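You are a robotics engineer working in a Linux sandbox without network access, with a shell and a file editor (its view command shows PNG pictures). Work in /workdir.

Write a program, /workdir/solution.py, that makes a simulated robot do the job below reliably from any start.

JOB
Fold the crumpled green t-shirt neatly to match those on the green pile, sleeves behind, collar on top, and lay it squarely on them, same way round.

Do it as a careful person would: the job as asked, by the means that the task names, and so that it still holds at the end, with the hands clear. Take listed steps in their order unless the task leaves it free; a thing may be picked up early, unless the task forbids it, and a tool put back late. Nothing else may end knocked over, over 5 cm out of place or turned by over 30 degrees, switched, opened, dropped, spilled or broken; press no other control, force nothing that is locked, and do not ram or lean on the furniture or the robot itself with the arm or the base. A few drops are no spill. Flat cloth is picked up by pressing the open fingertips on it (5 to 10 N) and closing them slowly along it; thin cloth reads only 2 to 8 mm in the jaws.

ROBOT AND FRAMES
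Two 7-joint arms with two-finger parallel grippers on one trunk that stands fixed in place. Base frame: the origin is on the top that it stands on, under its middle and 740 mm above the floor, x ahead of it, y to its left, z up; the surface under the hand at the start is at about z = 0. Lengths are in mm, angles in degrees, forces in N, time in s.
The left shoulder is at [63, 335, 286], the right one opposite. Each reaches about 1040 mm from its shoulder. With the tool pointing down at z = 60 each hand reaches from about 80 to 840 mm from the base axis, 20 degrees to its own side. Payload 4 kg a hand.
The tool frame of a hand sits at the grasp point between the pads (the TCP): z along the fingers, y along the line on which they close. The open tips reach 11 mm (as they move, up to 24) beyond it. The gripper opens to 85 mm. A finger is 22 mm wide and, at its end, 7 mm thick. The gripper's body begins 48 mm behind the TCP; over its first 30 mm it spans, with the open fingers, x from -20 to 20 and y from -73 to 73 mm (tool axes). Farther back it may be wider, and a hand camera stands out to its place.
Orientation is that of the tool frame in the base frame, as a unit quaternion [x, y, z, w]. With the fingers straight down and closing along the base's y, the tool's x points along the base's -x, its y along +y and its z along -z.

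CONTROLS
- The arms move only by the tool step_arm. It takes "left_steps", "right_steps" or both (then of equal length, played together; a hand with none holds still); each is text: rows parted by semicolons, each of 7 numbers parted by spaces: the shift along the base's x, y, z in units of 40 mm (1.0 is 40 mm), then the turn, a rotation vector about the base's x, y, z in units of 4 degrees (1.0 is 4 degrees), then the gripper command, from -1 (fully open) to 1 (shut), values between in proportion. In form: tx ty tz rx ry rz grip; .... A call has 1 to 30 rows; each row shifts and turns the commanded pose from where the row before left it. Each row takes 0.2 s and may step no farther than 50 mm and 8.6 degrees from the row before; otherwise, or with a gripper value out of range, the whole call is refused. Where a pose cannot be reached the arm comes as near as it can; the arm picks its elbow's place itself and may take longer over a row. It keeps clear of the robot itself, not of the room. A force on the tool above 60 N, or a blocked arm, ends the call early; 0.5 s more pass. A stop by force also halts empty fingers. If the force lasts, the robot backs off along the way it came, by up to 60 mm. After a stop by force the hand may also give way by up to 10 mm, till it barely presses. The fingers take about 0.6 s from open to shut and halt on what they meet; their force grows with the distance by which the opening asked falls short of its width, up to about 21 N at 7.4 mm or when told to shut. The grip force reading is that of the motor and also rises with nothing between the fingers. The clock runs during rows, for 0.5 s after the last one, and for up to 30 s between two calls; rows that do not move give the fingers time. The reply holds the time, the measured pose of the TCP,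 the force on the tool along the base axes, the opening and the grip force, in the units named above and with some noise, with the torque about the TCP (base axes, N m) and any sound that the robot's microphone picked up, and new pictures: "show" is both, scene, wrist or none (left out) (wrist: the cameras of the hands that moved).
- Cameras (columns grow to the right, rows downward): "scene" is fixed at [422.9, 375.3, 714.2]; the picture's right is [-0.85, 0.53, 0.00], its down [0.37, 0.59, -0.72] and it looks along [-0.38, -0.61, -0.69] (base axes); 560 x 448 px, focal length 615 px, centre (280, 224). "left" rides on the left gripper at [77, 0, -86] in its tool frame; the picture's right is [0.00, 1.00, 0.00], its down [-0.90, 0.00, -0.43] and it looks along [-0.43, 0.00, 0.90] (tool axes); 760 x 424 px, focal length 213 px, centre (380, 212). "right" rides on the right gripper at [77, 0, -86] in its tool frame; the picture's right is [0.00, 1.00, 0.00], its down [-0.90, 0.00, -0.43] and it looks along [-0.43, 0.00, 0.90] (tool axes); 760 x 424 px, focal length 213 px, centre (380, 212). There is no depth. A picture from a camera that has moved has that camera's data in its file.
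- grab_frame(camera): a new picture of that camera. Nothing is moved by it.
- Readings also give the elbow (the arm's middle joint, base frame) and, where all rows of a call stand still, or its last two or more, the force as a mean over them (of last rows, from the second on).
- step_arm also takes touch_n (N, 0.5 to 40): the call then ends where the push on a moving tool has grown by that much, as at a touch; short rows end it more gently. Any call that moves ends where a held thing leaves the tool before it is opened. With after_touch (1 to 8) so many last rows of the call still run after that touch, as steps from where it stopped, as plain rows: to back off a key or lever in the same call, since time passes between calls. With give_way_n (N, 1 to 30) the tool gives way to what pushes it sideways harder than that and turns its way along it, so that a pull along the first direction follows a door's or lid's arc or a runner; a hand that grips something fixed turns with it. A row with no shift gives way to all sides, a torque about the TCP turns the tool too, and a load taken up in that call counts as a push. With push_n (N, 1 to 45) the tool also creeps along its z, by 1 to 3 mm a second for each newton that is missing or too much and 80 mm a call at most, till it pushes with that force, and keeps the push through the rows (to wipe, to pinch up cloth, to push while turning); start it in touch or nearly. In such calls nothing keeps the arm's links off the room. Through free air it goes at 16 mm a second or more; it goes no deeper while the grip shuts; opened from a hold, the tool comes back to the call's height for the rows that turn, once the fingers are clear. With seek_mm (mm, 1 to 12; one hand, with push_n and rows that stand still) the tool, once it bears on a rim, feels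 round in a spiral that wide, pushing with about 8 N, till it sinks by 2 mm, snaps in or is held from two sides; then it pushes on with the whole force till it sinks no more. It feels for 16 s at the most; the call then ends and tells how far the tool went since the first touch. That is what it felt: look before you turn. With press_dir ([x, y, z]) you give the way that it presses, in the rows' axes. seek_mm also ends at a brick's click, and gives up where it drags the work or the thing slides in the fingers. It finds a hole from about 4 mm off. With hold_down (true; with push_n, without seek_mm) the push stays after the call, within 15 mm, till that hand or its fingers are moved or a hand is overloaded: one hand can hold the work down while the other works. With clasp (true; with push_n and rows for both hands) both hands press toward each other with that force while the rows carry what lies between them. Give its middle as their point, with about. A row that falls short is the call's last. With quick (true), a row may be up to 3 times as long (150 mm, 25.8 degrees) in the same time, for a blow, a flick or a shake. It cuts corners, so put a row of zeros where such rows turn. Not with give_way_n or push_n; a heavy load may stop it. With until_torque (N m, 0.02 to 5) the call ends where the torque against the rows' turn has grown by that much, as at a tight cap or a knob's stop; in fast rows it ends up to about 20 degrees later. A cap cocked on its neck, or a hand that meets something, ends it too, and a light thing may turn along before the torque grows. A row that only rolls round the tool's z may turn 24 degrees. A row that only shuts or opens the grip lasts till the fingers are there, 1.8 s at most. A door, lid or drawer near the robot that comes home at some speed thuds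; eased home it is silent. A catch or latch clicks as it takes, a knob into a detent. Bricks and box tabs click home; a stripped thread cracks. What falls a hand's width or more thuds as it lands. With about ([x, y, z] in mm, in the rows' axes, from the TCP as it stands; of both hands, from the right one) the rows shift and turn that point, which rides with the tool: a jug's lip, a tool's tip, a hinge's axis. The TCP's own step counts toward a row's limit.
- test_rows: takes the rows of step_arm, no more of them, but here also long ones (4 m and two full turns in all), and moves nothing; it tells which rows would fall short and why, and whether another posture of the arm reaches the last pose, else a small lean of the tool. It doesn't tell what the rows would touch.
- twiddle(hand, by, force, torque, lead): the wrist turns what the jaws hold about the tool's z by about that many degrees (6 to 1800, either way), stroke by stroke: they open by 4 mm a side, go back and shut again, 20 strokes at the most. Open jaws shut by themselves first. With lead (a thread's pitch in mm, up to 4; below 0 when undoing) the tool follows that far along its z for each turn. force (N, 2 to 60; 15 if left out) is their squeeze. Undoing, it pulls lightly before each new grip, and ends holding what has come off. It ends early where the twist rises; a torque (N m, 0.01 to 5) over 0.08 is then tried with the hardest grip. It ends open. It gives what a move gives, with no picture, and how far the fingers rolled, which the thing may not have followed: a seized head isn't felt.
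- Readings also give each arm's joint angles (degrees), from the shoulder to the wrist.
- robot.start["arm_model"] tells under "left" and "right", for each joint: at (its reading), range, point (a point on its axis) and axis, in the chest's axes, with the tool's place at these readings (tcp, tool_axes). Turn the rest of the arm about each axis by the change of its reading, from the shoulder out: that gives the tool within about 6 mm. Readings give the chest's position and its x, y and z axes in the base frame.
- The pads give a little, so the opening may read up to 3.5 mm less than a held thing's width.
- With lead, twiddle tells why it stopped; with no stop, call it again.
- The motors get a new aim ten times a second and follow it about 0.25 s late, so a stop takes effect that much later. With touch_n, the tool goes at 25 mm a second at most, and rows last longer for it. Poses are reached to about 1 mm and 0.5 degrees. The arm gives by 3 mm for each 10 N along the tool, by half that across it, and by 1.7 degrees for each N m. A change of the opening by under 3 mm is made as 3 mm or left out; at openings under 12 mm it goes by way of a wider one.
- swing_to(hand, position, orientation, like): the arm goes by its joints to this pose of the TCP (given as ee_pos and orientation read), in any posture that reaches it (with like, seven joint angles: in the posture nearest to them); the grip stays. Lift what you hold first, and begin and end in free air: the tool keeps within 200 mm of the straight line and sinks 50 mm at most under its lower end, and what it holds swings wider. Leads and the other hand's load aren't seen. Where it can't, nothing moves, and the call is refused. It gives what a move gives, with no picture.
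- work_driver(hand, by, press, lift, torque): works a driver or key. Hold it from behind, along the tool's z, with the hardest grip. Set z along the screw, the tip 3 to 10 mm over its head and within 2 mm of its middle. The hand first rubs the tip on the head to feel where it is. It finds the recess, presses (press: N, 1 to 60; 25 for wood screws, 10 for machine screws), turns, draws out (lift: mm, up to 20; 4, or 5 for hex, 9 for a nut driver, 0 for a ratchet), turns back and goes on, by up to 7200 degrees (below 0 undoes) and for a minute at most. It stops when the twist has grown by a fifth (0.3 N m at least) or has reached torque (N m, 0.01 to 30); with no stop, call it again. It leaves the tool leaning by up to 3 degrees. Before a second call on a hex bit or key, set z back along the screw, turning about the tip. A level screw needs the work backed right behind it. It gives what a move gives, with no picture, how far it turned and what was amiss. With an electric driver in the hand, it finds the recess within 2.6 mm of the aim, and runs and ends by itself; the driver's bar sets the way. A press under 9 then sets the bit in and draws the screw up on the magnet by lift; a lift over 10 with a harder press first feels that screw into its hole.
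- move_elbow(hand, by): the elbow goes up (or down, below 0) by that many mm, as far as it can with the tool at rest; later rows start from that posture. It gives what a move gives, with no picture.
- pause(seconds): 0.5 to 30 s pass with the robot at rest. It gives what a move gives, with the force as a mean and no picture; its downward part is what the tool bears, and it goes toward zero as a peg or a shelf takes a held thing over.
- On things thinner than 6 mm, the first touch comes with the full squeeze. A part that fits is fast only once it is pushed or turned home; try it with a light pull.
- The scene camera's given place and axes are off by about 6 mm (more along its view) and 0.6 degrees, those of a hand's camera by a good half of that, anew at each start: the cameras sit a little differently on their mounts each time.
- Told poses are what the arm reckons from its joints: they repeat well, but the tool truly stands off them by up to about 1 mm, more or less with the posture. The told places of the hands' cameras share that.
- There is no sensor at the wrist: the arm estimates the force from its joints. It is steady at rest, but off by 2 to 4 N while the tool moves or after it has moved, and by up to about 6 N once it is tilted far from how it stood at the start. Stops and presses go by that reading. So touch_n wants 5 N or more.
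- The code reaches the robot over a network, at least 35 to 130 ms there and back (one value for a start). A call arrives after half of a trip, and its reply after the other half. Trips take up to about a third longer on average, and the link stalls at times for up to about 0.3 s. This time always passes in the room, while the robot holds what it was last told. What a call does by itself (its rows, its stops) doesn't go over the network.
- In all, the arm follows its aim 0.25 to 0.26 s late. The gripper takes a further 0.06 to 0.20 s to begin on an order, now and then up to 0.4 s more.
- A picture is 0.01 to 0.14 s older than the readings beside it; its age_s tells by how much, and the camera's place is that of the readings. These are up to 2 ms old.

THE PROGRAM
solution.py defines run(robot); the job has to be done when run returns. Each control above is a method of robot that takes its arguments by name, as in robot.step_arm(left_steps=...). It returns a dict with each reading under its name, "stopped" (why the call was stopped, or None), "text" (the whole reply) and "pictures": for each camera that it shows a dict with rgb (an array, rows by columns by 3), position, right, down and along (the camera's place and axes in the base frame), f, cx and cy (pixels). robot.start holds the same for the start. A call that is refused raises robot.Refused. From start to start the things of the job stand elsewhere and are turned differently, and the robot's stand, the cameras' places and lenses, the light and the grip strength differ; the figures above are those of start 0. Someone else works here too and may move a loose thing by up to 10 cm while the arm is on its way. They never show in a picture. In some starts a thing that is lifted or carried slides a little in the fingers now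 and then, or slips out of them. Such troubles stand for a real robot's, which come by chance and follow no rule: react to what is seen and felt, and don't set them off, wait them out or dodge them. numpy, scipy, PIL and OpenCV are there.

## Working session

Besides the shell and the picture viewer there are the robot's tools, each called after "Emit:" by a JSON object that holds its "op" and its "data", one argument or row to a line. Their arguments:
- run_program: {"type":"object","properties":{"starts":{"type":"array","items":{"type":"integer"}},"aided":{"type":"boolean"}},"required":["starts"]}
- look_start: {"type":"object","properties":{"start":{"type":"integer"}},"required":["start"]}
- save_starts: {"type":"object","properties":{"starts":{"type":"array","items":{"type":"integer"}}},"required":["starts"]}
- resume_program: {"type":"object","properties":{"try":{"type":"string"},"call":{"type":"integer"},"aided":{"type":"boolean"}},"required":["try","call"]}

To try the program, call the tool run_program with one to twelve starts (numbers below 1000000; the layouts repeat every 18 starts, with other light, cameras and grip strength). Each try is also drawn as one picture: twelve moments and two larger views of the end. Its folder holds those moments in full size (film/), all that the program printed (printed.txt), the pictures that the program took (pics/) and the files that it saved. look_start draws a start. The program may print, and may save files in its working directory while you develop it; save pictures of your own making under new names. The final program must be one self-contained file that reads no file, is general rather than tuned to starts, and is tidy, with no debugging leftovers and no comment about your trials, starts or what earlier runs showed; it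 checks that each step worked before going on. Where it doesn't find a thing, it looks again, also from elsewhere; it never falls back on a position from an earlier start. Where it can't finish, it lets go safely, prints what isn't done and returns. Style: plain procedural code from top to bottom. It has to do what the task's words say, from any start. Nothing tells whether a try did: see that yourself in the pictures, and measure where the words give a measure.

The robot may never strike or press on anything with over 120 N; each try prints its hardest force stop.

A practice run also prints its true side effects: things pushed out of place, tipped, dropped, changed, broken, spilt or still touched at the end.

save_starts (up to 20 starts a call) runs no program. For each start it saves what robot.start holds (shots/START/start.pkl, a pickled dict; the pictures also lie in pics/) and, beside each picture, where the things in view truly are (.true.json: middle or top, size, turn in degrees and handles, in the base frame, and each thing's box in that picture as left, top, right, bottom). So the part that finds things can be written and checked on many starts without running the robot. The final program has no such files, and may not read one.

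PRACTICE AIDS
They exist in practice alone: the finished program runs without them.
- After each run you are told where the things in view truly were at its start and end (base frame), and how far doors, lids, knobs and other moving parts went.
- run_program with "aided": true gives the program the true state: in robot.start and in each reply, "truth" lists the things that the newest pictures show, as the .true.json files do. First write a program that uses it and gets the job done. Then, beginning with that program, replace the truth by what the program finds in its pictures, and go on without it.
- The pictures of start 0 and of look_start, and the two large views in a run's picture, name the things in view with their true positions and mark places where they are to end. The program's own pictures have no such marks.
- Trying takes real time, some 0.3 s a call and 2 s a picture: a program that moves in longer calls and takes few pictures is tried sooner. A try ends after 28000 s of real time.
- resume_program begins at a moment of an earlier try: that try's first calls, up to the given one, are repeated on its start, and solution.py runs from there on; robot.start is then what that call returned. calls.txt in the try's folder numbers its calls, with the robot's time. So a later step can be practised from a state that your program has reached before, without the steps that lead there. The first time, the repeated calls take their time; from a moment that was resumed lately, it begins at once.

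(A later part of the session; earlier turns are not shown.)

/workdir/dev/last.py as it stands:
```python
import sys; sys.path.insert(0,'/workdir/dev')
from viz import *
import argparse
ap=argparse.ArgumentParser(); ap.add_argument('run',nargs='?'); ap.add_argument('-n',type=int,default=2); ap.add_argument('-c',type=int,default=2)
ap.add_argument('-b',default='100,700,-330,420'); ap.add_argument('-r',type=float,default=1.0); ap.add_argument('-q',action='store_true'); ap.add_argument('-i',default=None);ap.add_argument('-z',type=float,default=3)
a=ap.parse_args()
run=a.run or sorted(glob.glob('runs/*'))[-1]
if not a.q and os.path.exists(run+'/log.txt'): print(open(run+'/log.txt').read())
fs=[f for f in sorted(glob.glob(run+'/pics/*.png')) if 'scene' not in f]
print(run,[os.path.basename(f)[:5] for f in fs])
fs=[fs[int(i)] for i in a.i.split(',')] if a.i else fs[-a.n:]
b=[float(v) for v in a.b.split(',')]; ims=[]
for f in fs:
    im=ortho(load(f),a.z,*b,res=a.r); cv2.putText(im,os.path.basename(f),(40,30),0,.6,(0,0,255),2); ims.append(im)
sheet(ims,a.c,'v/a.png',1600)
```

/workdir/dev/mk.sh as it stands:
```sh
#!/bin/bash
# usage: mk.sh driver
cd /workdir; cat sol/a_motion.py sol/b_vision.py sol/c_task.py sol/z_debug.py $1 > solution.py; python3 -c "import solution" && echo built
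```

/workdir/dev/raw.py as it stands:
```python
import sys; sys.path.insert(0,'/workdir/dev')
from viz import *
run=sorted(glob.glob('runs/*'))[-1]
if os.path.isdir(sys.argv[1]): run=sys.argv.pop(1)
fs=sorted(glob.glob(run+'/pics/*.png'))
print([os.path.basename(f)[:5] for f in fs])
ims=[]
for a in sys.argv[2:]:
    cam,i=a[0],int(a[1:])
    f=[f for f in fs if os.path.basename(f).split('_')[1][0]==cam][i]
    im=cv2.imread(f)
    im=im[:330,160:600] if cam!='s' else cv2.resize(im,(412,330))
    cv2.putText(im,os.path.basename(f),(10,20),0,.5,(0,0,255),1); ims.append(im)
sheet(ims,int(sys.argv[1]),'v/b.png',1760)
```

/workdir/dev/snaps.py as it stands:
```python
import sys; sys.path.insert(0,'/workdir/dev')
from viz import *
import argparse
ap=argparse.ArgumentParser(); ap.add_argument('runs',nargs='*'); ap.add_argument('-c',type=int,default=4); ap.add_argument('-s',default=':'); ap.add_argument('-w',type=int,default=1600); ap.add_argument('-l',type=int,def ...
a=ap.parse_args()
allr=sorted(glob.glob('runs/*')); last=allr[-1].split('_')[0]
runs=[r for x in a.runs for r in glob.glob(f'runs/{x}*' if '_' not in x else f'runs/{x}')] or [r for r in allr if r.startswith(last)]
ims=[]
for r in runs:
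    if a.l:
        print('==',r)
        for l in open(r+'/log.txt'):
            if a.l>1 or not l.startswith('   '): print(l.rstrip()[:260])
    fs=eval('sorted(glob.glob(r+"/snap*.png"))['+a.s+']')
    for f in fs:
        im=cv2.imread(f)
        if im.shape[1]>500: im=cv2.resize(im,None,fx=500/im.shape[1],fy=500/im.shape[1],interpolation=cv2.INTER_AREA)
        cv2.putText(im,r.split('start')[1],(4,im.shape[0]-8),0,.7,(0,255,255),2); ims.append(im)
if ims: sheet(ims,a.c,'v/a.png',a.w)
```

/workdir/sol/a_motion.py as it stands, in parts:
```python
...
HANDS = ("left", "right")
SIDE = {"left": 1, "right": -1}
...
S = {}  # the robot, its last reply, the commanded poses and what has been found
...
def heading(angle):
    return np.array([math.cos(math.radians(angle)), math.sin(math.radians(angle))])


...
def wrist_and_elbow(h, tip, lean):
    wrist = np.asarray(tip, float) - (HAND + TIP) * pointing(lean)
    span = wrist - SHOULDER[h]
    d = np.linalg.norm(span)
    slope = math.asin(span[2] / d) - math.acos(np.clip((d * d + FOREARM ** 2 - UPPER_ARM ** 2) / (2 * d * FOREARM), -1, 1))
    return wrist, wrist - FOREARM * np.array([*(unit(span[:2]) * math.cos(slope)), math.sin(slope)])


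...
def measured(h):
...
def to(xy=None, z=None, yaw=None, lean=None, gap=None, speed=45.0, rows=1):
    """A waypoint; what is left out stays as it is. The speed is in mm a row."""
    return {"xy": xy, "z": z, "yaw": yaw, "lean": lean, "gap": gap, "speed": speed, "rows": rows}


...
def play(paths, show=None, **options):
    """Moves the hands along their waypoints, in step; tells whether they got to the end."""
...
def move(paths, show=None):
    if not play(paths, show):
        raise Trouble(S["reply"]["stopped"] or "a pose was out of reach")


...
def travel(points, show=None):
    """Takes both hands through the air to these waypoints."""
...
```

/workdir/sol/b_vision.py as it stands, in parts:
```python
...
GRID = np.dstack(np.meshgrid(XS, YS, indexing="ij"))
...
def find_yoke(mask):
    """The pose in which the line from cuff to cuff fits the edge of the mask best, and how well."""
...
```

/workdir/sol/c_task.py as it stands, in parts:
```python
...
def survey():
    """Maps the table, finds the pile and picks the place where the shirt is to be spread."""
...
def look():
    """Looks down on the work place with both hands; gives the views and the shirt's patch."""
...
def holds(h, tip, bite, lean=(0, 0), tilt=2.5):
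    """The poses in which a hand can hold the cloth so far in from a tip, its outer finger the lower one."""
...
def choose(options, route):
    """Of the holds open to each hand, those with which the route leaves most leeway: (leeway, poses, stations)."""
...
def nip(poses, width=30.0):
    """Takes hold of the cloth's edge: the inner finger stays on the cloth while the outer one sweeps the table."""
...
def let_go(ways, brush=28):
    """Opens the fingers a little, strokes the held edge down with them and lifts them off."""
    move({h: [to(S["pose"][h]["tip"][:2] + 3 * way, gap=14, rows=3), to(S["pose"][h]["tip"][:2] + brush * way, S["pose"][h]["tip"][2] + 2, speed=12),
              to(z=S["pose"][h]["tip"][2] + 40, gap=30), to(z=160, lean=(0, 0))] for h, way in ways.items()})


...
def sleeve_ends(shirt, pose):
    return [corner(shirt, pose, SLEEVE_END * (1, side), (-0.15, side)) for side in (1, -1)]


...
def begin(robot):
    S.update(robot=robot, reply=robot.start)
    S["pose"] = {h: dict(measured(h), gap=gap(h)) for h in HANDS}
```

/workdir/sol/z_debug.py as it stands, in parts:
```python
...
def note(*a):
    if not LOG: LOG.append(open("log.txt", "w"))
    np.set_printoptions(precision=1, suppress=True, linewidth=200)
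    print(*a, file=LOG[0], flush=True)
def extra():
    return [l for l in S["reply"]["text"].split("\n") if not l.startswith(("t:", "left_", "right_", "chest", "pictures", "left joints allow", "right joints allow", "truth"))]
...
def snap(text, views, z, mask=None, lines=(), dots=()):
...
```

View /workdir/v/a.png

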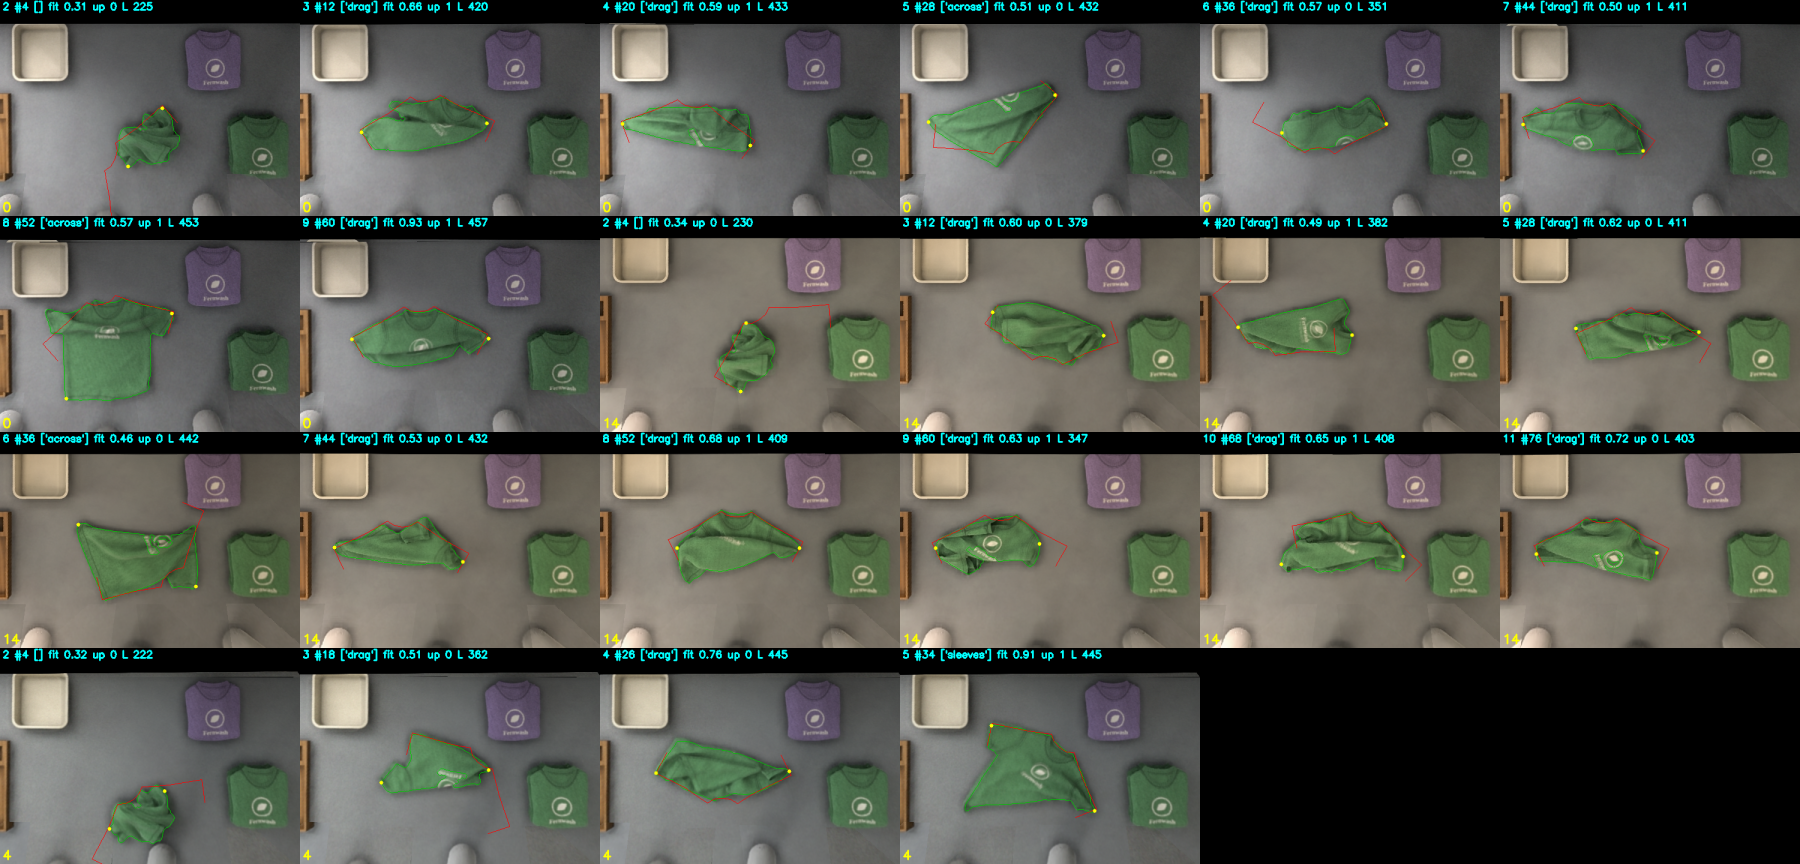

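```bash
cd /workdir; tail -4 runs/024_start12/log.txt | cut -c1-600; for s in 0 14 4; do echo == $s; grep -E "truth|drag_out|lay_out.* [0-9]+$" runs/024_start$s/log.txt | cut -c1-130; done; ls runs/024_start12/film
```

```text
   #1 [3s t=5.0] l [471. 413. 401.] y180 l[0. 0.] g85.1 F[-1. -1. -1.] j3 -1 j7 12 | r [376.  -0. 400.] y180 l[0. 0.] g85.1 F[ 0.  1. -0.] j3 34 j7 -36 |
   #2 [6s t=7.8] l [428. 431. 301.] y195 l[0. 0.] g85.1 F[ 0. -0. -1.] j3 2 j7 1 | r [ 254. -229.  240.] y180 l[-0.  0.] g85.1 F[-0.  1.  0.] j3 34 j7 -39 |
   #3 [7s t=8.9] l [428. 431. 301.] y195 l[0. 0.] g85.1 F[ 0. -0. -1.] j3 2 j7 1 | r [ 253. -273.  237.] y180 l[-1. -1.] g85.1 F[1. 0. 0.] j3 38 j7 -35 |
SHORT {'right': array([ 254., -319.,  240.])} ['the right upper arm leant on something, up to 58 N', 'hardest press of base, trunk or arm so far: 56 N', 'stops so far: 1', 'stopped in row 2 (right hand): the arm was blocked (upper arm on something outside); the commanded pose is now the measured one']
== 0
   truth [[233, -182, 17], [240, -151, 2], [294, -173, 1], [255, -35, 1]] neck [331.0, -133.0, 4.0] open 0.23 top 61.0
drag_out right (array([ 398.7, -182.3]), 176.40985159746504) 49.75
   truth [[316, 159, 2], [306, -24, 2], [376, -178, 2], [399, 60, 18]] neck [408.0, -166.0, 2.0] open 0.43 top 34.0
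drag_out left (array([318.2, 154.4]), -90.47940335620622) 49.75
   truth [[352, 278, 5], [302, 76, 2], [357, -125, 1], [388, -38, 14]] neck [376.0, -108.0, 5.0] open 0.4 top 47.0
lay_out [404.  60. 195.] 0 48
   truth [[353, 258, 4], [201, 34, 13], [435, -155, 11], [220, 13, 1]] neck [411.0, -121.0, 2.0] open 0.5 top 39.0
drag_out right (array([ 442.6, -158.2]), 92.96978433056731) 49.75
   truth [[317, 38, 2], [363, 50, 13], [425, -210, 1], [352, 77, 23]] neck [392.0, -146.0, 10.0] open 0.34 top 55.0
drag_out left (array([314.4,  86.7]), -80.35395567146074) 49.75
   truth [[345, 95, 8], [336, -109, 2], [255, -121, 8], [373, 261, 14]] neck [393.0, 45.0, 29.0] open 0.42 top 45.0
lay_out [428.  -4. 180.] 1 50
   truth [[145, 137, 12], [203, -124, 1], [427, -216, 12], [446, 194, 13]] neck [467.0, -6.0, 2.0] open 0.84 top 38.0
drag_out right (array([ 433.3, -214.6]), 114.45225055655467) 49.75
   truth [[326, 177, 2], [378, -14, 2], [359, -263, 8], [357, 177, 10]] neck [436.0, -44.0, 2.0] open 0.49 top 36.0
lay_out [ 340. -156.  150.] 0 12
== 14
   truth [[262, -100, 17], [254, -68, 2], [313, -64, 1], [216, 42, 1]] neck [328.0, -12.0, 4.0] open 0.23 top 61.0
drag_out right (array([402.8, -31.8]), -160.26918415900855) 49.75
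   truth [[392, 154, 2], [343, 111, 8], [302, -140, 18], [362, 37, 1]] neck [297.0, -151.0, 2.0] open 0.43 top 47.0
drag_out left (array([437.3, 146.8]), -116.26999581545259) 49.75
   truth [[363, 305, 2], [353, 210, 2], [391, 58, 1], [415, 51, 12]] neck [397.0, -23.0, 2.0] open 0.4 top 36.0
drag_out right (array([364.8, -52.7]), 101.6821387075816) 49.75
   truth [[400, 203, 4], [312, 112, 1], [420, -83, 1], [421, 69, 19]] neck [386.0, -158.0, 26.0] open 0.36 top 45.0
lay_out [436.  -4. 180.] 0 50
   truth [[457, 194, 11], [200, 109, 11], [252, -196, 7], [259, -9, 8]] neck [409.0, -176.0, 2.0] open 0.6 top 30.0
drag_out left (array([449. , 194.9]), -133.0096013168279) 49.75
   truth [[395, 333, 8], [397, 188, 2], [334, -75, 1], [420, 40, 25]] neck [346.0, -53.0, 41.0] open 0.36 top 44.0
drag_out right (array([325.9, -88.7]), 87.09968231358651) 49.75
   truth [[263, 165, 3], [381, 44, 5], [381, -203, 1], [378, 191, 4]] neck [489.0, 2.0, 2.0] open 0.48 top 39.0
drag_out left (array([372.2, 198.4]), -102.10982418447837) 49.75
   truth [[350, 235, 33], [335, 121, 2], [322, 15, 7], [384, 327, 11]] neck [478.0, 117.0, 14.0] open 0.38 top 43.0
drag_out right (array([385. , -10.8]), 97.61725331404723) 49.75
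   truth [[298, 168, 2], [315, 31, 2], [310, -216, 7], [430, 126, 9]] neck [467.0, -90.0, 2.0] open 0.48 top 45.0
drag_out left (array([321.3, 185. ]), -78.71453804768734) 49.75
   truth [[341, 333, 2], [384, 157, 2], [356, -51, 1], [444, 146, 1]] neck [395.0, -14.0, 2.0] open 0.43 top 37.0
lay_out [300. 164. 270.] 0 10
== 4
   truth [[143, -309, 17], [152, -278, 2], [205, -303, 1], [174, -163, 1]] neck [245.0, -265.0, 4.0] open 0.23 top 61.0
drag_out right (array([ 155.3, -158.5]), -77.56903486819925) 48.18272181546138
   truth [[375, -307, 2], [382, -192, 2], [308, -66, 12], [331, -330, 1]] neck [409.0, -193.0, 14.0] open 0.37 top 37.0
drag_out right (array([310.4, -63.3]), -91.15985792849023) 49.75
   truth [[338, 21, 19], [288, -119, 15], [347, -411, 12], [353, -17, 1]] neck [268.0, -221.0, 3.0] open 0.46 top 37.0
lay_out [ 220. -228.    0.] 0 49
   truth [[218, -13, 8], [390, -192, 2], [226, -433, 2], [509, -104, 6]] neck [434.0, -327.0, 2.0] open 0.67 top 27.0
lay_out [ 364. -268.  135.] 0 8
00_0s.png
01_0s.png
02_0s.png
03_8s.png
04_8s.png
05_8s.png
06_8s.png
07_8s.png
08_8s.png
09_9s.png
10_9s.png
11_9s.png
```

View /workdir/runs/024_start12/film.png

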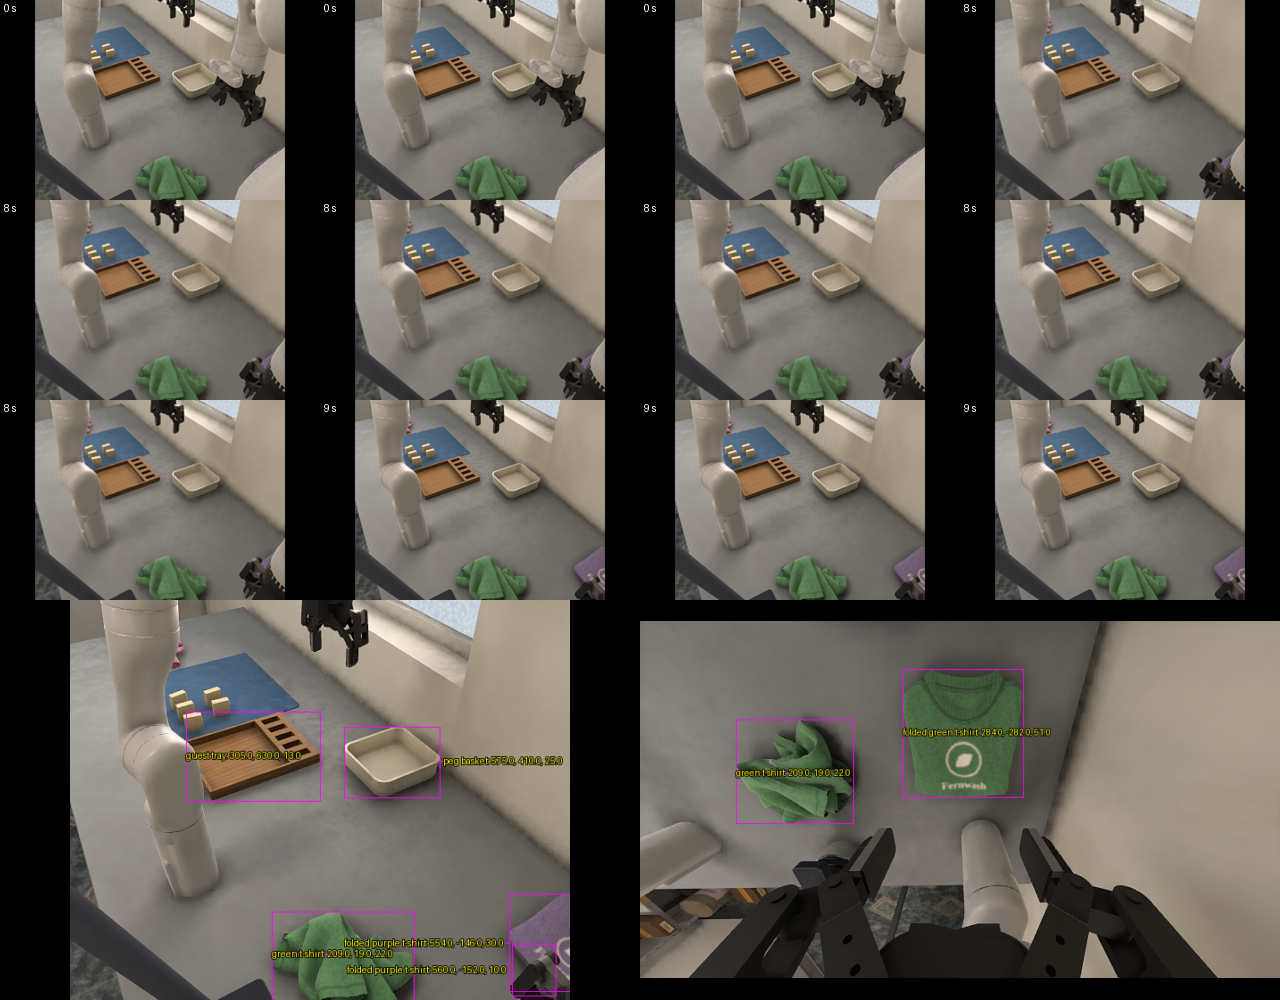

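```bash
cd /workdir; cat > dev/f3.py <<'E'
def show(tag):
    r=S["reply"]
    note(tag, r["t"], *[(r[h+"_ee_pos"], r[h+"_elbow"], r[h+"_joint angles"], np.round(wrist_and_elbow(h, measured(h)["tip"], measured(h)["lean"])[1])) for h in ("right",)], extra())
def run(robot):
    begin(robot)
    show("start")
    move({"right": [to(z=400, yaw=180)]}); show("up")
    S["reply"] = robot.move_elbow(hand="right", by=200); show("elbow up")
    for xy, z in (((376, -120), 400), ((330, -229), 300), ((330, -300), 300), ((400, 0), 400), ((400, 150), 400), ((400, 0), 400), ((400, -300), 400)):
        move({"right": [to(xy, z)]}); show("moved")
    S["reply"] = robot.move_elbow(hand="right", by=200); show("elbow up")
    S["reply"] = robot.move_elbow(hand="right", by=200); show("elbow up")
    note(robot.start["arm_model"]["right"])
E
dev/mk.sh dev/f3.py
```

```text
built
```

Emit:
{"op": "run_program", "data": {
  "starts": [12],
  "aided": true
}}

```text
start 12: the program ran to its end; ended at 19 s after 11 calls; force stops 0; side effects: none; picture: runs/025_start12/film.png
truly, at the start (base frame, mm): green t-shirt middle [209.0, 19.0, 22.0], its own corners (two of the hem, then the upper outer ends) [[149.0, -22.0, 17.0], [155.0, 10.0, 2.0], [210.0, -10.0, 1.0], [165.0, 127.0, 1.0]], the middle of its top edge [245.0, 31.0, 4.0], 24% lying open; folded purple t-shirt middle [554.0, -146.0, 30.0], turned -89.0 degrees; peg basket middle [575.0, 410.0, 25.0], turned -90.0 degrees; folded purple t-shirt middle [560.0, -152.0, 10.0], turned -91.0 degrees; folded green t-shirt middle [284.0, -282.0, 51.0], turned -90.0 degrees; folded green t-shirt middle [279.0, -281.0, 30.0], turned -89.0 degrees; folded green t-shirt middle [285.0, -287.0, 10.0], turned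 -91.0 degrees; guest tray middle [305.0, 630.0, 13.0], turned -90.0 degrees
truly, at the end (base frame, mm): green t-shirt middle [209.0, 19.0, 22.0], its own corners (two of the hem, then the upper outer ends) [[149.0, -22.0, 17.0], [155.0, 10.0, 2.0], [210.0, -10.0, 1.0], [165.0, 127.0, 1.0]], the middle of its top edge [245.0, 31.0, 4.0], 24% lying open; peg basket middle [575.0, 410.0, 25.0], turned -90.0 degrees; folded green t-shirt middle [284.0, -282.0, 51.0], turned -90.0 degrees; guest tray middle [305.0, 630.0, 13.0], turned -90.0 degrees; folded green t-shirt middle [285.0, -287.0, 10.0], turned -91.0 degrees; folded purple t-shirt middle [554.0, -146.0, 30.0], turned -89.0 degrees
```

```bash
cd /workdir; grep -v "^   #" runs/025_start12/log.txt | cut -c1-1500
```

```text
start 0.0 ([376.4, -0.3, 272.8], [173.9, -222.1, 675.8], [45.6, 21.9, -0.7, 85.5, 0.2, 72.5, 133.8], array([ 170., -218.,  676.])) []
up 5.0 ([375.9, -0.1, 424.2], [131.0, -190.0, 676.1], [65.5, 21.5, 33.2, 60.8, -11.9, 100.6, -36.4], array([ 162., -226.,  680.])) []
elbow up 5.9 ([375.9, -0.2, 424.1], [131.0, -190.0, 676.1], [65.5, 21.5, 33.2, 60.8, -11.9, 100.7, -36.2], array([ 163., -225.,  680.])) ['right hand out of reach, approached as far as the arm can: row 1']
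moved 7.2 ([376.2, -120.0, 424.8], [101.1, -269.9, 700.0], [60.5, 9.4, 34.3, 75.9, -5.6, 96.2, -27.0], array([ 117., -296.,  702.])) []
moved 8.6 ([329.5, -229.1, 324.5], [49.9, -356.8, 706.0], [57.1, -4.2, 34.7, 106.8, 2.2, 76.6, -22.7], array([  44., -339.,  707.])) []
moved 9.6 ([329.2, -300.2, 324.1], [33.1, -383.0, 702.0], [56.3, -8.7, 44.0, 109.1, 5.8, 77.2, -13.7], array([  26., -337.,  705.])) []
moved 11.7 ([400.0, 0.9, 423.7], [148.0, -174.9, 667.1], [62.5, 24.6, 34.2, 56.5, -13.8, 102.5, -33.5], array([ 181., -215.,  672.])) []
moved 13.1 ([398.1, 147.4, 424.7], [170.7, -100.1, 621.1], [65.7, 36.8, 34.1, 35.9, -22.5, 103.2, -45.6], array([ 204., -129.,  625.])) []
moved 14.6 ([400.3, 0.2, 424.3], [147.0, -177.0, 668.0], [62.5, 24.3, 34.5, 56.8, -14.0, 102.2, -33.4], array([ 179., -217.,  673.])) []
moved 17.4 ([400.5, -299.3, 424.5], [86.9, -313.1, 704.8], [45.1, 3.7, 44.3, 82.1, -2.8, 95.2, -0.9], array([  89., -330.,  706.])) []
elbow up 18.2 ([400.5, -299.3, 424.5], [86.9, -313.1, 704.8], [45.1, 3.7, 44.3, 82.1, -2.8, 95.2, -0.9], array([  89., -330.,  706.])) ['right hand out of reach, approached as far as the arm can: row 1']
elbow up 19.1 ([400.5, -299.3, 424.5], [86.9, -313.1, 704.8], [45.1, 3.7, 44.3, 82.1, -2.8, 95.2, -0.9], array([  89., -330.,  706.])) ['right hand out of reach, approached as far as the arm can: row 1']
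{'at': [45.57, 21.87, -0.66, 85.54, 0.23, 72.53, 133.76], 'range': [[-175.0, 175.0], [-126.0, 126.0], [-175.0, 175.0], [2.0, 145.0], [-175.0, 175.0], [-117.0, 117.0], [-175.0, 175.0]], 'point': [[60.0, -330.0, -128.3], [63.8, -333.8, 0.0], [123.3, -282.3, 195.3], [173.5, -221.9, 390.5], [306.4, -73.8, 328.2], [376.1, -0.6, 296.5], [376.1, -0.3, 129.0]], 'axis': [[0.0, 0.0, 1.0], [-0.7142, 0.7, 0.0], [-0.2608, -0.266, -0.928], [-0.7216, 0.6923, 0.0043], [-0.6596, -0.6894, 0.2992], [-0.7225, 0.6914, 0.0005], [-0.0003, -0.001, 1.0]], 'slides': [False, False, False, False, False, False, False], 'tcp': [376.1, -0.2, -13.0], 'tool_axes': [[-1.0, -0.0002, -0.0003], [-0.0002, 1.0, 0.001], [0.0003, 0.001, -1.0]]}
```

```bash
cd /workdir; for s in 0 14 4; do echo == $s; grep -E "^   #" runs/024_start$s/log.txt | python3 -c "
import sys,re
prev=None
for l in sys.stdin:
    g=[float(x) for x in re.findall(r' g([0-9.]+) ',l)]
    F=re.findall(r'F(\[.*?\])',l)
    if min(g)<12: print(l.split()[0],g,F,end='; ')
print()"; done; python3 dev/last.py runs/024_start0 -q -i=5,6,7,8,9,10,15,16 -c 4 -b 150,520,-280,330 -r 1.3
```

```text
== 0
#8 [85.2, 3.2] ['[-0.  1. -0.]', '[ 2.  2. -0.]']; #9 [85.2, 2.8] ['[-1.  1. -0.]', '[-1.  1.  1.]']; #10 [85.2, 2.8] ['[-0.  1. -0.]', '[1. 2. 2.]']; #16 [2.4, 85.2] ['[ 1. -0. -0.]', '[0. 1. 1.]']; #17 [2.4, 85.2] ['[-2.  1.  0.]', '[1. 1. 1.]']; #18 [2.4, 85.2] ['[0. 1. 1.]', '[1. 1. 1.]']; #24 [2.4, 3.6] ['[-1. -0.  0.]', '[-1.  1. -2.]']; #25 [2.4, 3.6] ['[-0. -0. -1.]', '[-1. -1.  0.]']; #26 [2.4, 3.6] ['[ 0.  0. -0.]', '[-3.  0.  2.]']; #32 [85.2, 3.6] ['[-1. -0. -0.]', '[-1. -0.  1.]']; #33 [85.2, 3.2] ['[-1. -0. -0.]', '[0. 1. 1.]']; #34 [85.2, 3.2] ['[-1. -0. -0.]', '[-1.  3.  1.]']; #40 [2.4, 85.2] ['[-1.  0.  0.]', '[-1.  2.  1.]']; #41 [2.4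, 85.2] ['[-0. -1.  0.]', '[-1.  2.  1.]']; #42 [2.4, 85.2] ['[ 0.  0. -2.]', '[-1.  2.  1.]']; #48 [2.4, 2.4] ['[-1.  1. -0.]', '[-0.  1. -1.]']; #49 [2.4, 2.4] ['[-1.  0. -1.]', '[-2.  2.  2.]']; #50 [2.4, 2.4] ['[-2. -0.  1.]', '[-2.  1.  2.]']; #56 [85.2, 2.8] ['[-1.  1. -0.]', '[ 0.  0. -1.]']; #57 [85.2, 2.8] ['[-1.  1. -0.]', '[-1.  2. -1.]']; #58 [85.2, 2.8] ['[-1.  1. -0.]', '[-1.  2.  1.]']; #65 [2.4, 2.8] ['[-0.  1.  0.]', '[0. 1. 0.]']; #66 [2.4, 2.4] ['[-1. -0.  1.]', '[-2. -0.  1.]']; #67 [2.4, 2.4] ['[-1.  1. -0.]', '[-2. -0.  1.]']; 
== 14
#8 [85.2, 4.5] ['[ 2. -0. -2.]', '[ 1. -0.  1.]']; #9 [85.2, 4.5] ['[ 2. -0. -2.]', '[-0.  1.  1.]']; #10 [85.2, 4.5] ['[ 2. -0. -2.]', '[0. 2. 0.]']; #16 [3.2, 85.2] ['[ 1.  1. -2.]', '[2. 2. 1.]']; #17 [2.8, 85.2] ['[ 0.  1. -2.]', '[2. 2. 1.]']; #18 [2.8, 85.2] ['[ 0. -1.  0.]', '[2. 2. 1.]']; #24 [85.2, 1.5] ['[1. 0. 0.]', '[ 2.  1. -2.]']; #25 [85.2, 1.5] ['[ 1.  0. -0.]', '[ 0. -1.  1.]']; #26 [85.2, 1.5] ['[ 1.  0. -0.]', '[1. 1. 1.]']; #32 [3.5, 2.0] ['[ 1.  0. -2.]', '[-0.  1.  1.]']; #33 [3.5, 2.0] ['[ 0. -0. -1.]', '[ 0.  0. -1.]']; #34 [3.5, 2.0] ['[ 1. -1. -1.]', '[0. 1. 2.]']; #40 [3.5, 85.2] ['[ 1.  1. -2.]', '[0. 1. 1.]']; #41 [3.5, 85.2] ['[ 1.  1. -1.]', '[0. 1. 2.]']; #42 [3.5, 85.2] ['[ 0. -1. -0.]', '[0. 1. 2.]']; #48 [85.2, 2.8] ['[2. 2. 0.]', '[ 2.  1. -0.]']; #49 [85.2, 2.8] ['[2. 2. 0.]', '[-1.  1.  0.]']; #50 [85.2, 2.5] ['[2. 2. 0.]', '[-0.  0.  2.]']; #56 [4.0, 85.2] ['[ 1.  1. -2.]', '[1. 2. 1.]']; #57 [3.5, 85.2] ['[ 2.  0. -0.]', '[0. 2. 1.]']; #58 [3.5, 85.2] ['[ 2. -0. -1.]', '[0. 2. 1.]']; #64 [85.2, 2.5] ['[1. 0. 0.]', '[ 0.  1. -1.]']; #65 [85.2, 2.5] ['[ 2. -0.  0.]', '[1. 2. 1.]']; #66 [85.2, 2.5] ['[2. 0. 0.]', '[1. 1. 0.]']; #72 [3.2, 84.8] ['[ 2. -0. -2.]', '[2. 1. 0.]']; #73 [2.8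, 84.8] ['[ 2. -0.  2.]', '[2. 0. 0.]']; #74 [2.8, 84.8] ['[ 2. -1. -1.]', '[2. 0. 0.]']; #80 [2.5, 2.0] ['[ 1.  1. -3.]', '[ 0. -0. -0.]']; #81 [2.5, 1.5] ['[ 0.  2. -1.]', '[1. 1. 2.]']; 
== 4
#8 [85.2, 0.0] ['[-1.  0. -2.]', '[ 2.  1. -1.]']; #11 [85.2, 0.0] ['[-1.  1. -2.]', '[ 2.  1. -1.]']; #14 [85.2, 3.6] ['[-1.  1. -2.]', '[-0.  3. -2.]']; #15 [85.2, 3.6] ['[-1.  0. -1.]', '[-0.  2. -0.]']; #16 [85.2, 3.6] ['[-1.  1. -2.]', '[-1.  3.  1.]']; #22 [85.2, 2.4] ['[-0. -1. -1.]', '[-1. -1. -1.]']; #23 [85.2, 2.4] ['[-0. -1. -1.]', '[-1.  2. -0.]']; #24 [85.2, 2.4] ['[-1. -1. -1.]', '[0. 1. 1.]']; #30 [2.4, 2.7] ['[-0.  1. -1.]', '[-2.  2.  0.]']; #31 [2.4, 2.7] ['[-0.  1.  2.]', '[ 0.  0. -2.]']; #32 [2.4, 2.7] ['[-0.  0.  0.]', '[ 1.  2. -2.]']; #38 [4.8, 2.4] ['[-0.  0. -2.]', '[-1.  0. -2.]']; #39 [4.8, 2.4] ['[-1.  1.  0.]', '[ 0.  1. -0.]']; 
runs/024_start0 ['000_l', '000_r', '001_l', '001_r', '002_l', '002_r', '004_r', '005_l', '005_r', '017_l', '017_r', '028_l', '028_r', '039_l', '039_r', '050_l', '050_r', '061_l', '061_r', '072_l', '072_r', '083_l', '083_r', '093_l']
```

View /workdir/v/a.png

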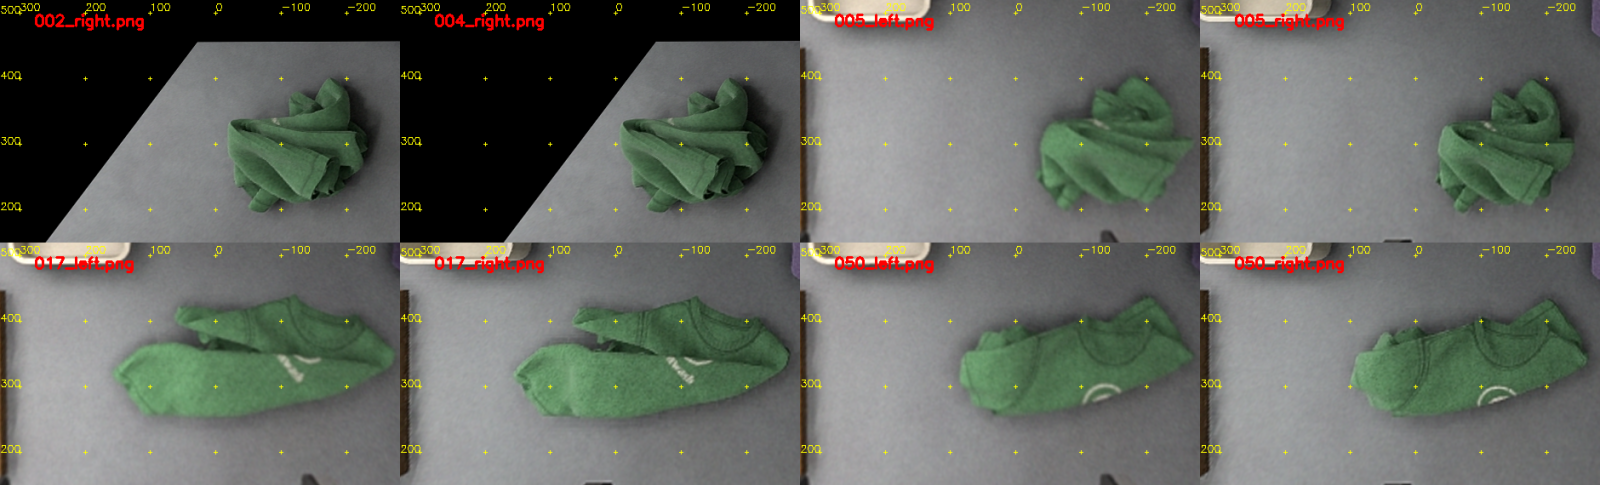

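```bash
cd /workdir; cat > dev/f4.py <<'E'
def run(robot):
    begin(robot)
    S["walls"] = np.minimum(730 - GRID[..., 0], GRID[..., 1] + 585)
    travel({"left": to((459, 26), 340, 180, (0, 0), 85), "right": to((438, -425), 280, 180, (0, 0), 85)}, show="wrist")
    survey()
    views, shirt = look()
    pose, fit = find_yoke(shirt)
    tips = sleeve_ends(shirt, pose)
    room, poses, _ = choose({h: holds(h, t, 24) for h, t in zip(HANDS, tips)}, lambda c: [])
    nip(poses, 34)
    def both(w, z, x=400, **k): return {h: [to((x, 30 + SIDE[h] * w / 2), z, **k)] for h in HANDS}
    move(both(340, 390))
    r = robot.test_rows(left_steps="0 0 0 0 0 0 1; 0 -12 0 0 0 0 1", right_steps="0 0 0 0 0 0 1; 0 0 0 0 0 0 1"); note(r)
    r = robot.test_rows(left_steps="0 0 0 0 0 0 1; 0 -1 0 0 0 0 1", right_steps="0 0 0 0 0 0 1; 0 0 0 0 0 0 1"); note(r)
    for w in range(370, 461, 10):
        move(both(w, 390), show="scene" if w in (370, 400, 420) else None)
        note(w, S["reply"]["left_wrist_force"], S["reply"]["right_wrist_force"])
        if abs(S["reply"]["left_wrist_force"][1]) > 14: break
    for t in (5, 7):
        move(both(340, 390))
        play(both(470, 390, speed=5), touch_n=t)
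        note(t, S["pose"]["left"]["tip"] - S["pose"]["right"]["tip"], S["reply"]["left_wrist_force"], S["reply"]["right_wrist_force"])
    move(both(400, 390, 200))
    move(both(400, 310, 210))
    move(both(400, 10, 540))
    let_go({h: heading(90 * SIDE[h]) for h in HANDS}, 0)
    views, shirt = look()
    snap("flip", views, 4, shirt)
E
dev/mk.sh dev/f4.py; sed -i 's/    move(both(400, 390, 200))/    move(both(400, 390, 130))/; s/both(400, 310, 210)/both(400, 310, 135)/; s/both(400, 10, 540)/both(400, 10, 440)/' dev/f4.py; dev/mk.sh dev/f4.py
```

```text
built
built
```

Emit:
{"op": "resume_program", "data": {
  "try": "011_start2",
  "call": 41,
  "aided": true
}}

```text
start 2: the program ran to its end; ended at 191 s after 31 calls; force stops 0; side effects: none; picture: runs/026_start2/film.png
truly, at the start (base frame, mm): green t-shirt middle [335.0, -83.0, 22.0], its own corners (two of the hem, then the upper outer ends) [[295.0, -144.0, 17.0], [288.0, -113.0, 2.0], [347.0, -110.0, 1.0], [252.0, -1.0, 1.0]], the middle of its top edge [363.0, -57.0, 4.0], 23% lying open; folded purple t-shirt middle [604.0, -246.0, 30.0], turned -89.0 degrees; folded purple t-shirt middle [610.0, -252.0, 10.0], turned -91.0 degrees; folded green t-shirt middle [334.0, -382.0, 51.0], turned -90.0 degrees; folded green t-shirt middle [329.0, -381.0, 30.0], turned -89.0 degrees; folded green t-shirt middle [335.0, -387.0, 10.0], turned -91.0 degrees; peg basket middle [625.0, 310.0, 25.0], turned -90.0 degrees
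truly, at the end (base frame, mm): green t-shirt middle [341.0, 29.0, 7.0], its own corners (two of the hem, then the upper outer ends) [[165.0, 175.0, 2.0], [163.0, -105.0, 11.0], [443.0, -177.0, 9.0], [442.0, 239.0, 10.0]], the middle of its top edge [343.0, 25.0, 6.0], 70% lying open; folded purple t-shirt middle [604.0, -246.0, 30.0], turned -89.0 degrees
```

```bash
cd /workdir; python3 dev/snaps.py -l 1 -c 3 -s 1: | cut -c1-700; grep -A1 "^{" runs/026_start2/log.txt | cut -c1-900 | head; python3 dev/raw.py 4 s-3 s-2 s-1; python3 -c "
import cv2,numpy as np
a=cv2.imread('/workdir/v/a.png')[:330,:500];b=cv2.imread('/workdir/v/b.png')[:330,:1236]
cv2.imwrite('/workdir/v/a.png',np.hstack([b,a]))"
```

```text
== runs/026_start2
print height 61 0.9889397652999118
pile 61 (array([ 331.5, -381.2,  178. ]), array([198.3, 176.6]))
{'stopped': None, 'text': 'left hand would fall short: row 2 (row 2: the arm would meet the other arm; short by 212.0 mm and 0.0 degrees; no clear posture reaches the last pose from here)', 'left hand would fall short': 'row 2 (row 2: the arm would meet the ot
{'stopped': None, 'text': 'every row is in reach', 'every row is in reach': '', 'truth': [{'name': 'green t-shirt', 'centre': [411.0, 28.0, 252.0], 'corners': [[398.0, 204.0, 385.0], [384.0, -145.0, 385.0], [434.0, -143.0, 327.0], [444.0, 202.0, 322.0]], 'top_
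370 [-0.6, 0.0, -0.7] [0.6, -0.2, -0.1]
380 [0.0, -0.3, -1.7] [0.5, -0.9, -0.5]
390 [-0.9, -0.3, -1.2] [0.4, -0.2, -0.4]
400 [-1.5, 0.2, -0.2] [0.1, 0.1, -0.1]
410 [-0.1, 0.8, -0.2] [0.4, -0.3, 0.9]
420 [-0.2, -2.2, -1.1] [1.4, -0.4, -0.2]
430 [-0.6, -1.4, 0.2] [0.9, -1.3, -0.4]
440 [-1.1, -0.9, 0.1] [0.5, -0.6, -0.2]
450 [-0.4, -2.0, -0.2] [0.7, 1.0, 0.1]
460 [-0.3, -2.1, -0.8] [0.4, 2.1, -0.1]
SHORT {'left': array([400., 265., 390.]), 'right': array([ 400., -205.,  390.])} ["stopped in row 13 (left hand): the force on the tool changed by as much as was asked; the commanded pose now lies on the row's line, as far along as the tool got"]
5 [  1.2 465.3   1.2] [-0.7, -3.6, -0.5] [0.1, 3.2, 0.5]
7 [  0. 470.   0.] [-0.8, -3.7, -1.1] [0.9, 3.7, -0.1]
{'stopped': None, 'text': 'left hand would fall short: row 2 (row 2: the arm would meet the other arm; short by 212.0 mm and 0.0 degrees; no clear posture reaches the last pose from here)', 'left hand would fall short': 'row 2 (row 2: the arm would meet the other arm; short by 212.0 mm and 0.0 degrees; no clear posture reaches the last pose from here)', 'truth': [{'name': 'green t-shirt', 'centre': [409.0, 29.0, 252.0], 'corners': [[398.0, 204.0, 385.0], [384.0, -145.0, 385.0], [434.0, -143.0, 326.0], [442.0, 202.0, 322.0]], 'top_z': 403.0, 'own_corners': [[416.0, 172.0, 80.0], [405.0, -104.0, 81.0], [400.0, -142.0, 395.0], [407.0, 203.0, 391.0]], 'lies_open': 0.27, 'neck': [337.0, 25.0, 266.0]}, {'name': 'folded green t-shirt', 'centre': [334.0, -382.0, 51.0], 'size': [180.0, 199.0, 20.0], 'yaw': -90.0, 'tilt': 0, 'foot_top_z': [41.0, 61.0]}, {'name': 'folded purple t-shirt', 'centre': 
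{'stopped': None, 'text': 'every row is in reach', 'every row is in reach': '', 'truth': [{'name': 'green t-shirt', 'centre': [411.0, 28.0, 252.0], 'corners': [[398.0, 204.0, 385.0], [384.0, -145.0, 385.0], [434.0, -143.0, 327.0], [444.0, 202.0, 322.0]], 'top_z': 403.0, 'own_corners': [[424.0, 171.0, 80.0], [410.0, -105.0, 81.0], [400.0, -142.0, 396.0], [407.0, 203.0, 391.0]], 'lies_open': 0.27, 'neck': [338.0, 25.0, 265.0]}, {'name': 'folded green t-shirt', 'centre': [334.0, -382.0, 51.0], 'size': [180.0, 199.0, 20.0], 'yaw': -90.0, 'tilt': 0, 'foot_top_z': [41.0, 61.0]}, {'name': 'folded purple t-shirt', 'centre': [604.0, -246.0, 30.0], 'size': [180.0, 199.0, 20.0], 'yaw': -89.0, 'tilt': 0, 'foot_top_z': [18.0, 43.0]}], 'pictures': {}}
   #11 [56s t=165.8] l [400. 215. 391.] y201 l[ 1. -3.] g2.0 F[-1.  0. -1.] j3 -23 j7 -40 | r [ 400. -156.  390.] y180 l[0. 2.] g2.8 F[ 1. -0. -0.] j3 -17 j7 -28 |
['063_l', '063_r', '064_l', '064_r', '065_l', '065_r', '067_l', '067_r', '068_r', '069_l', '069_r', '079_s', '082_s', '084_s', '098_l', '098_r']
```

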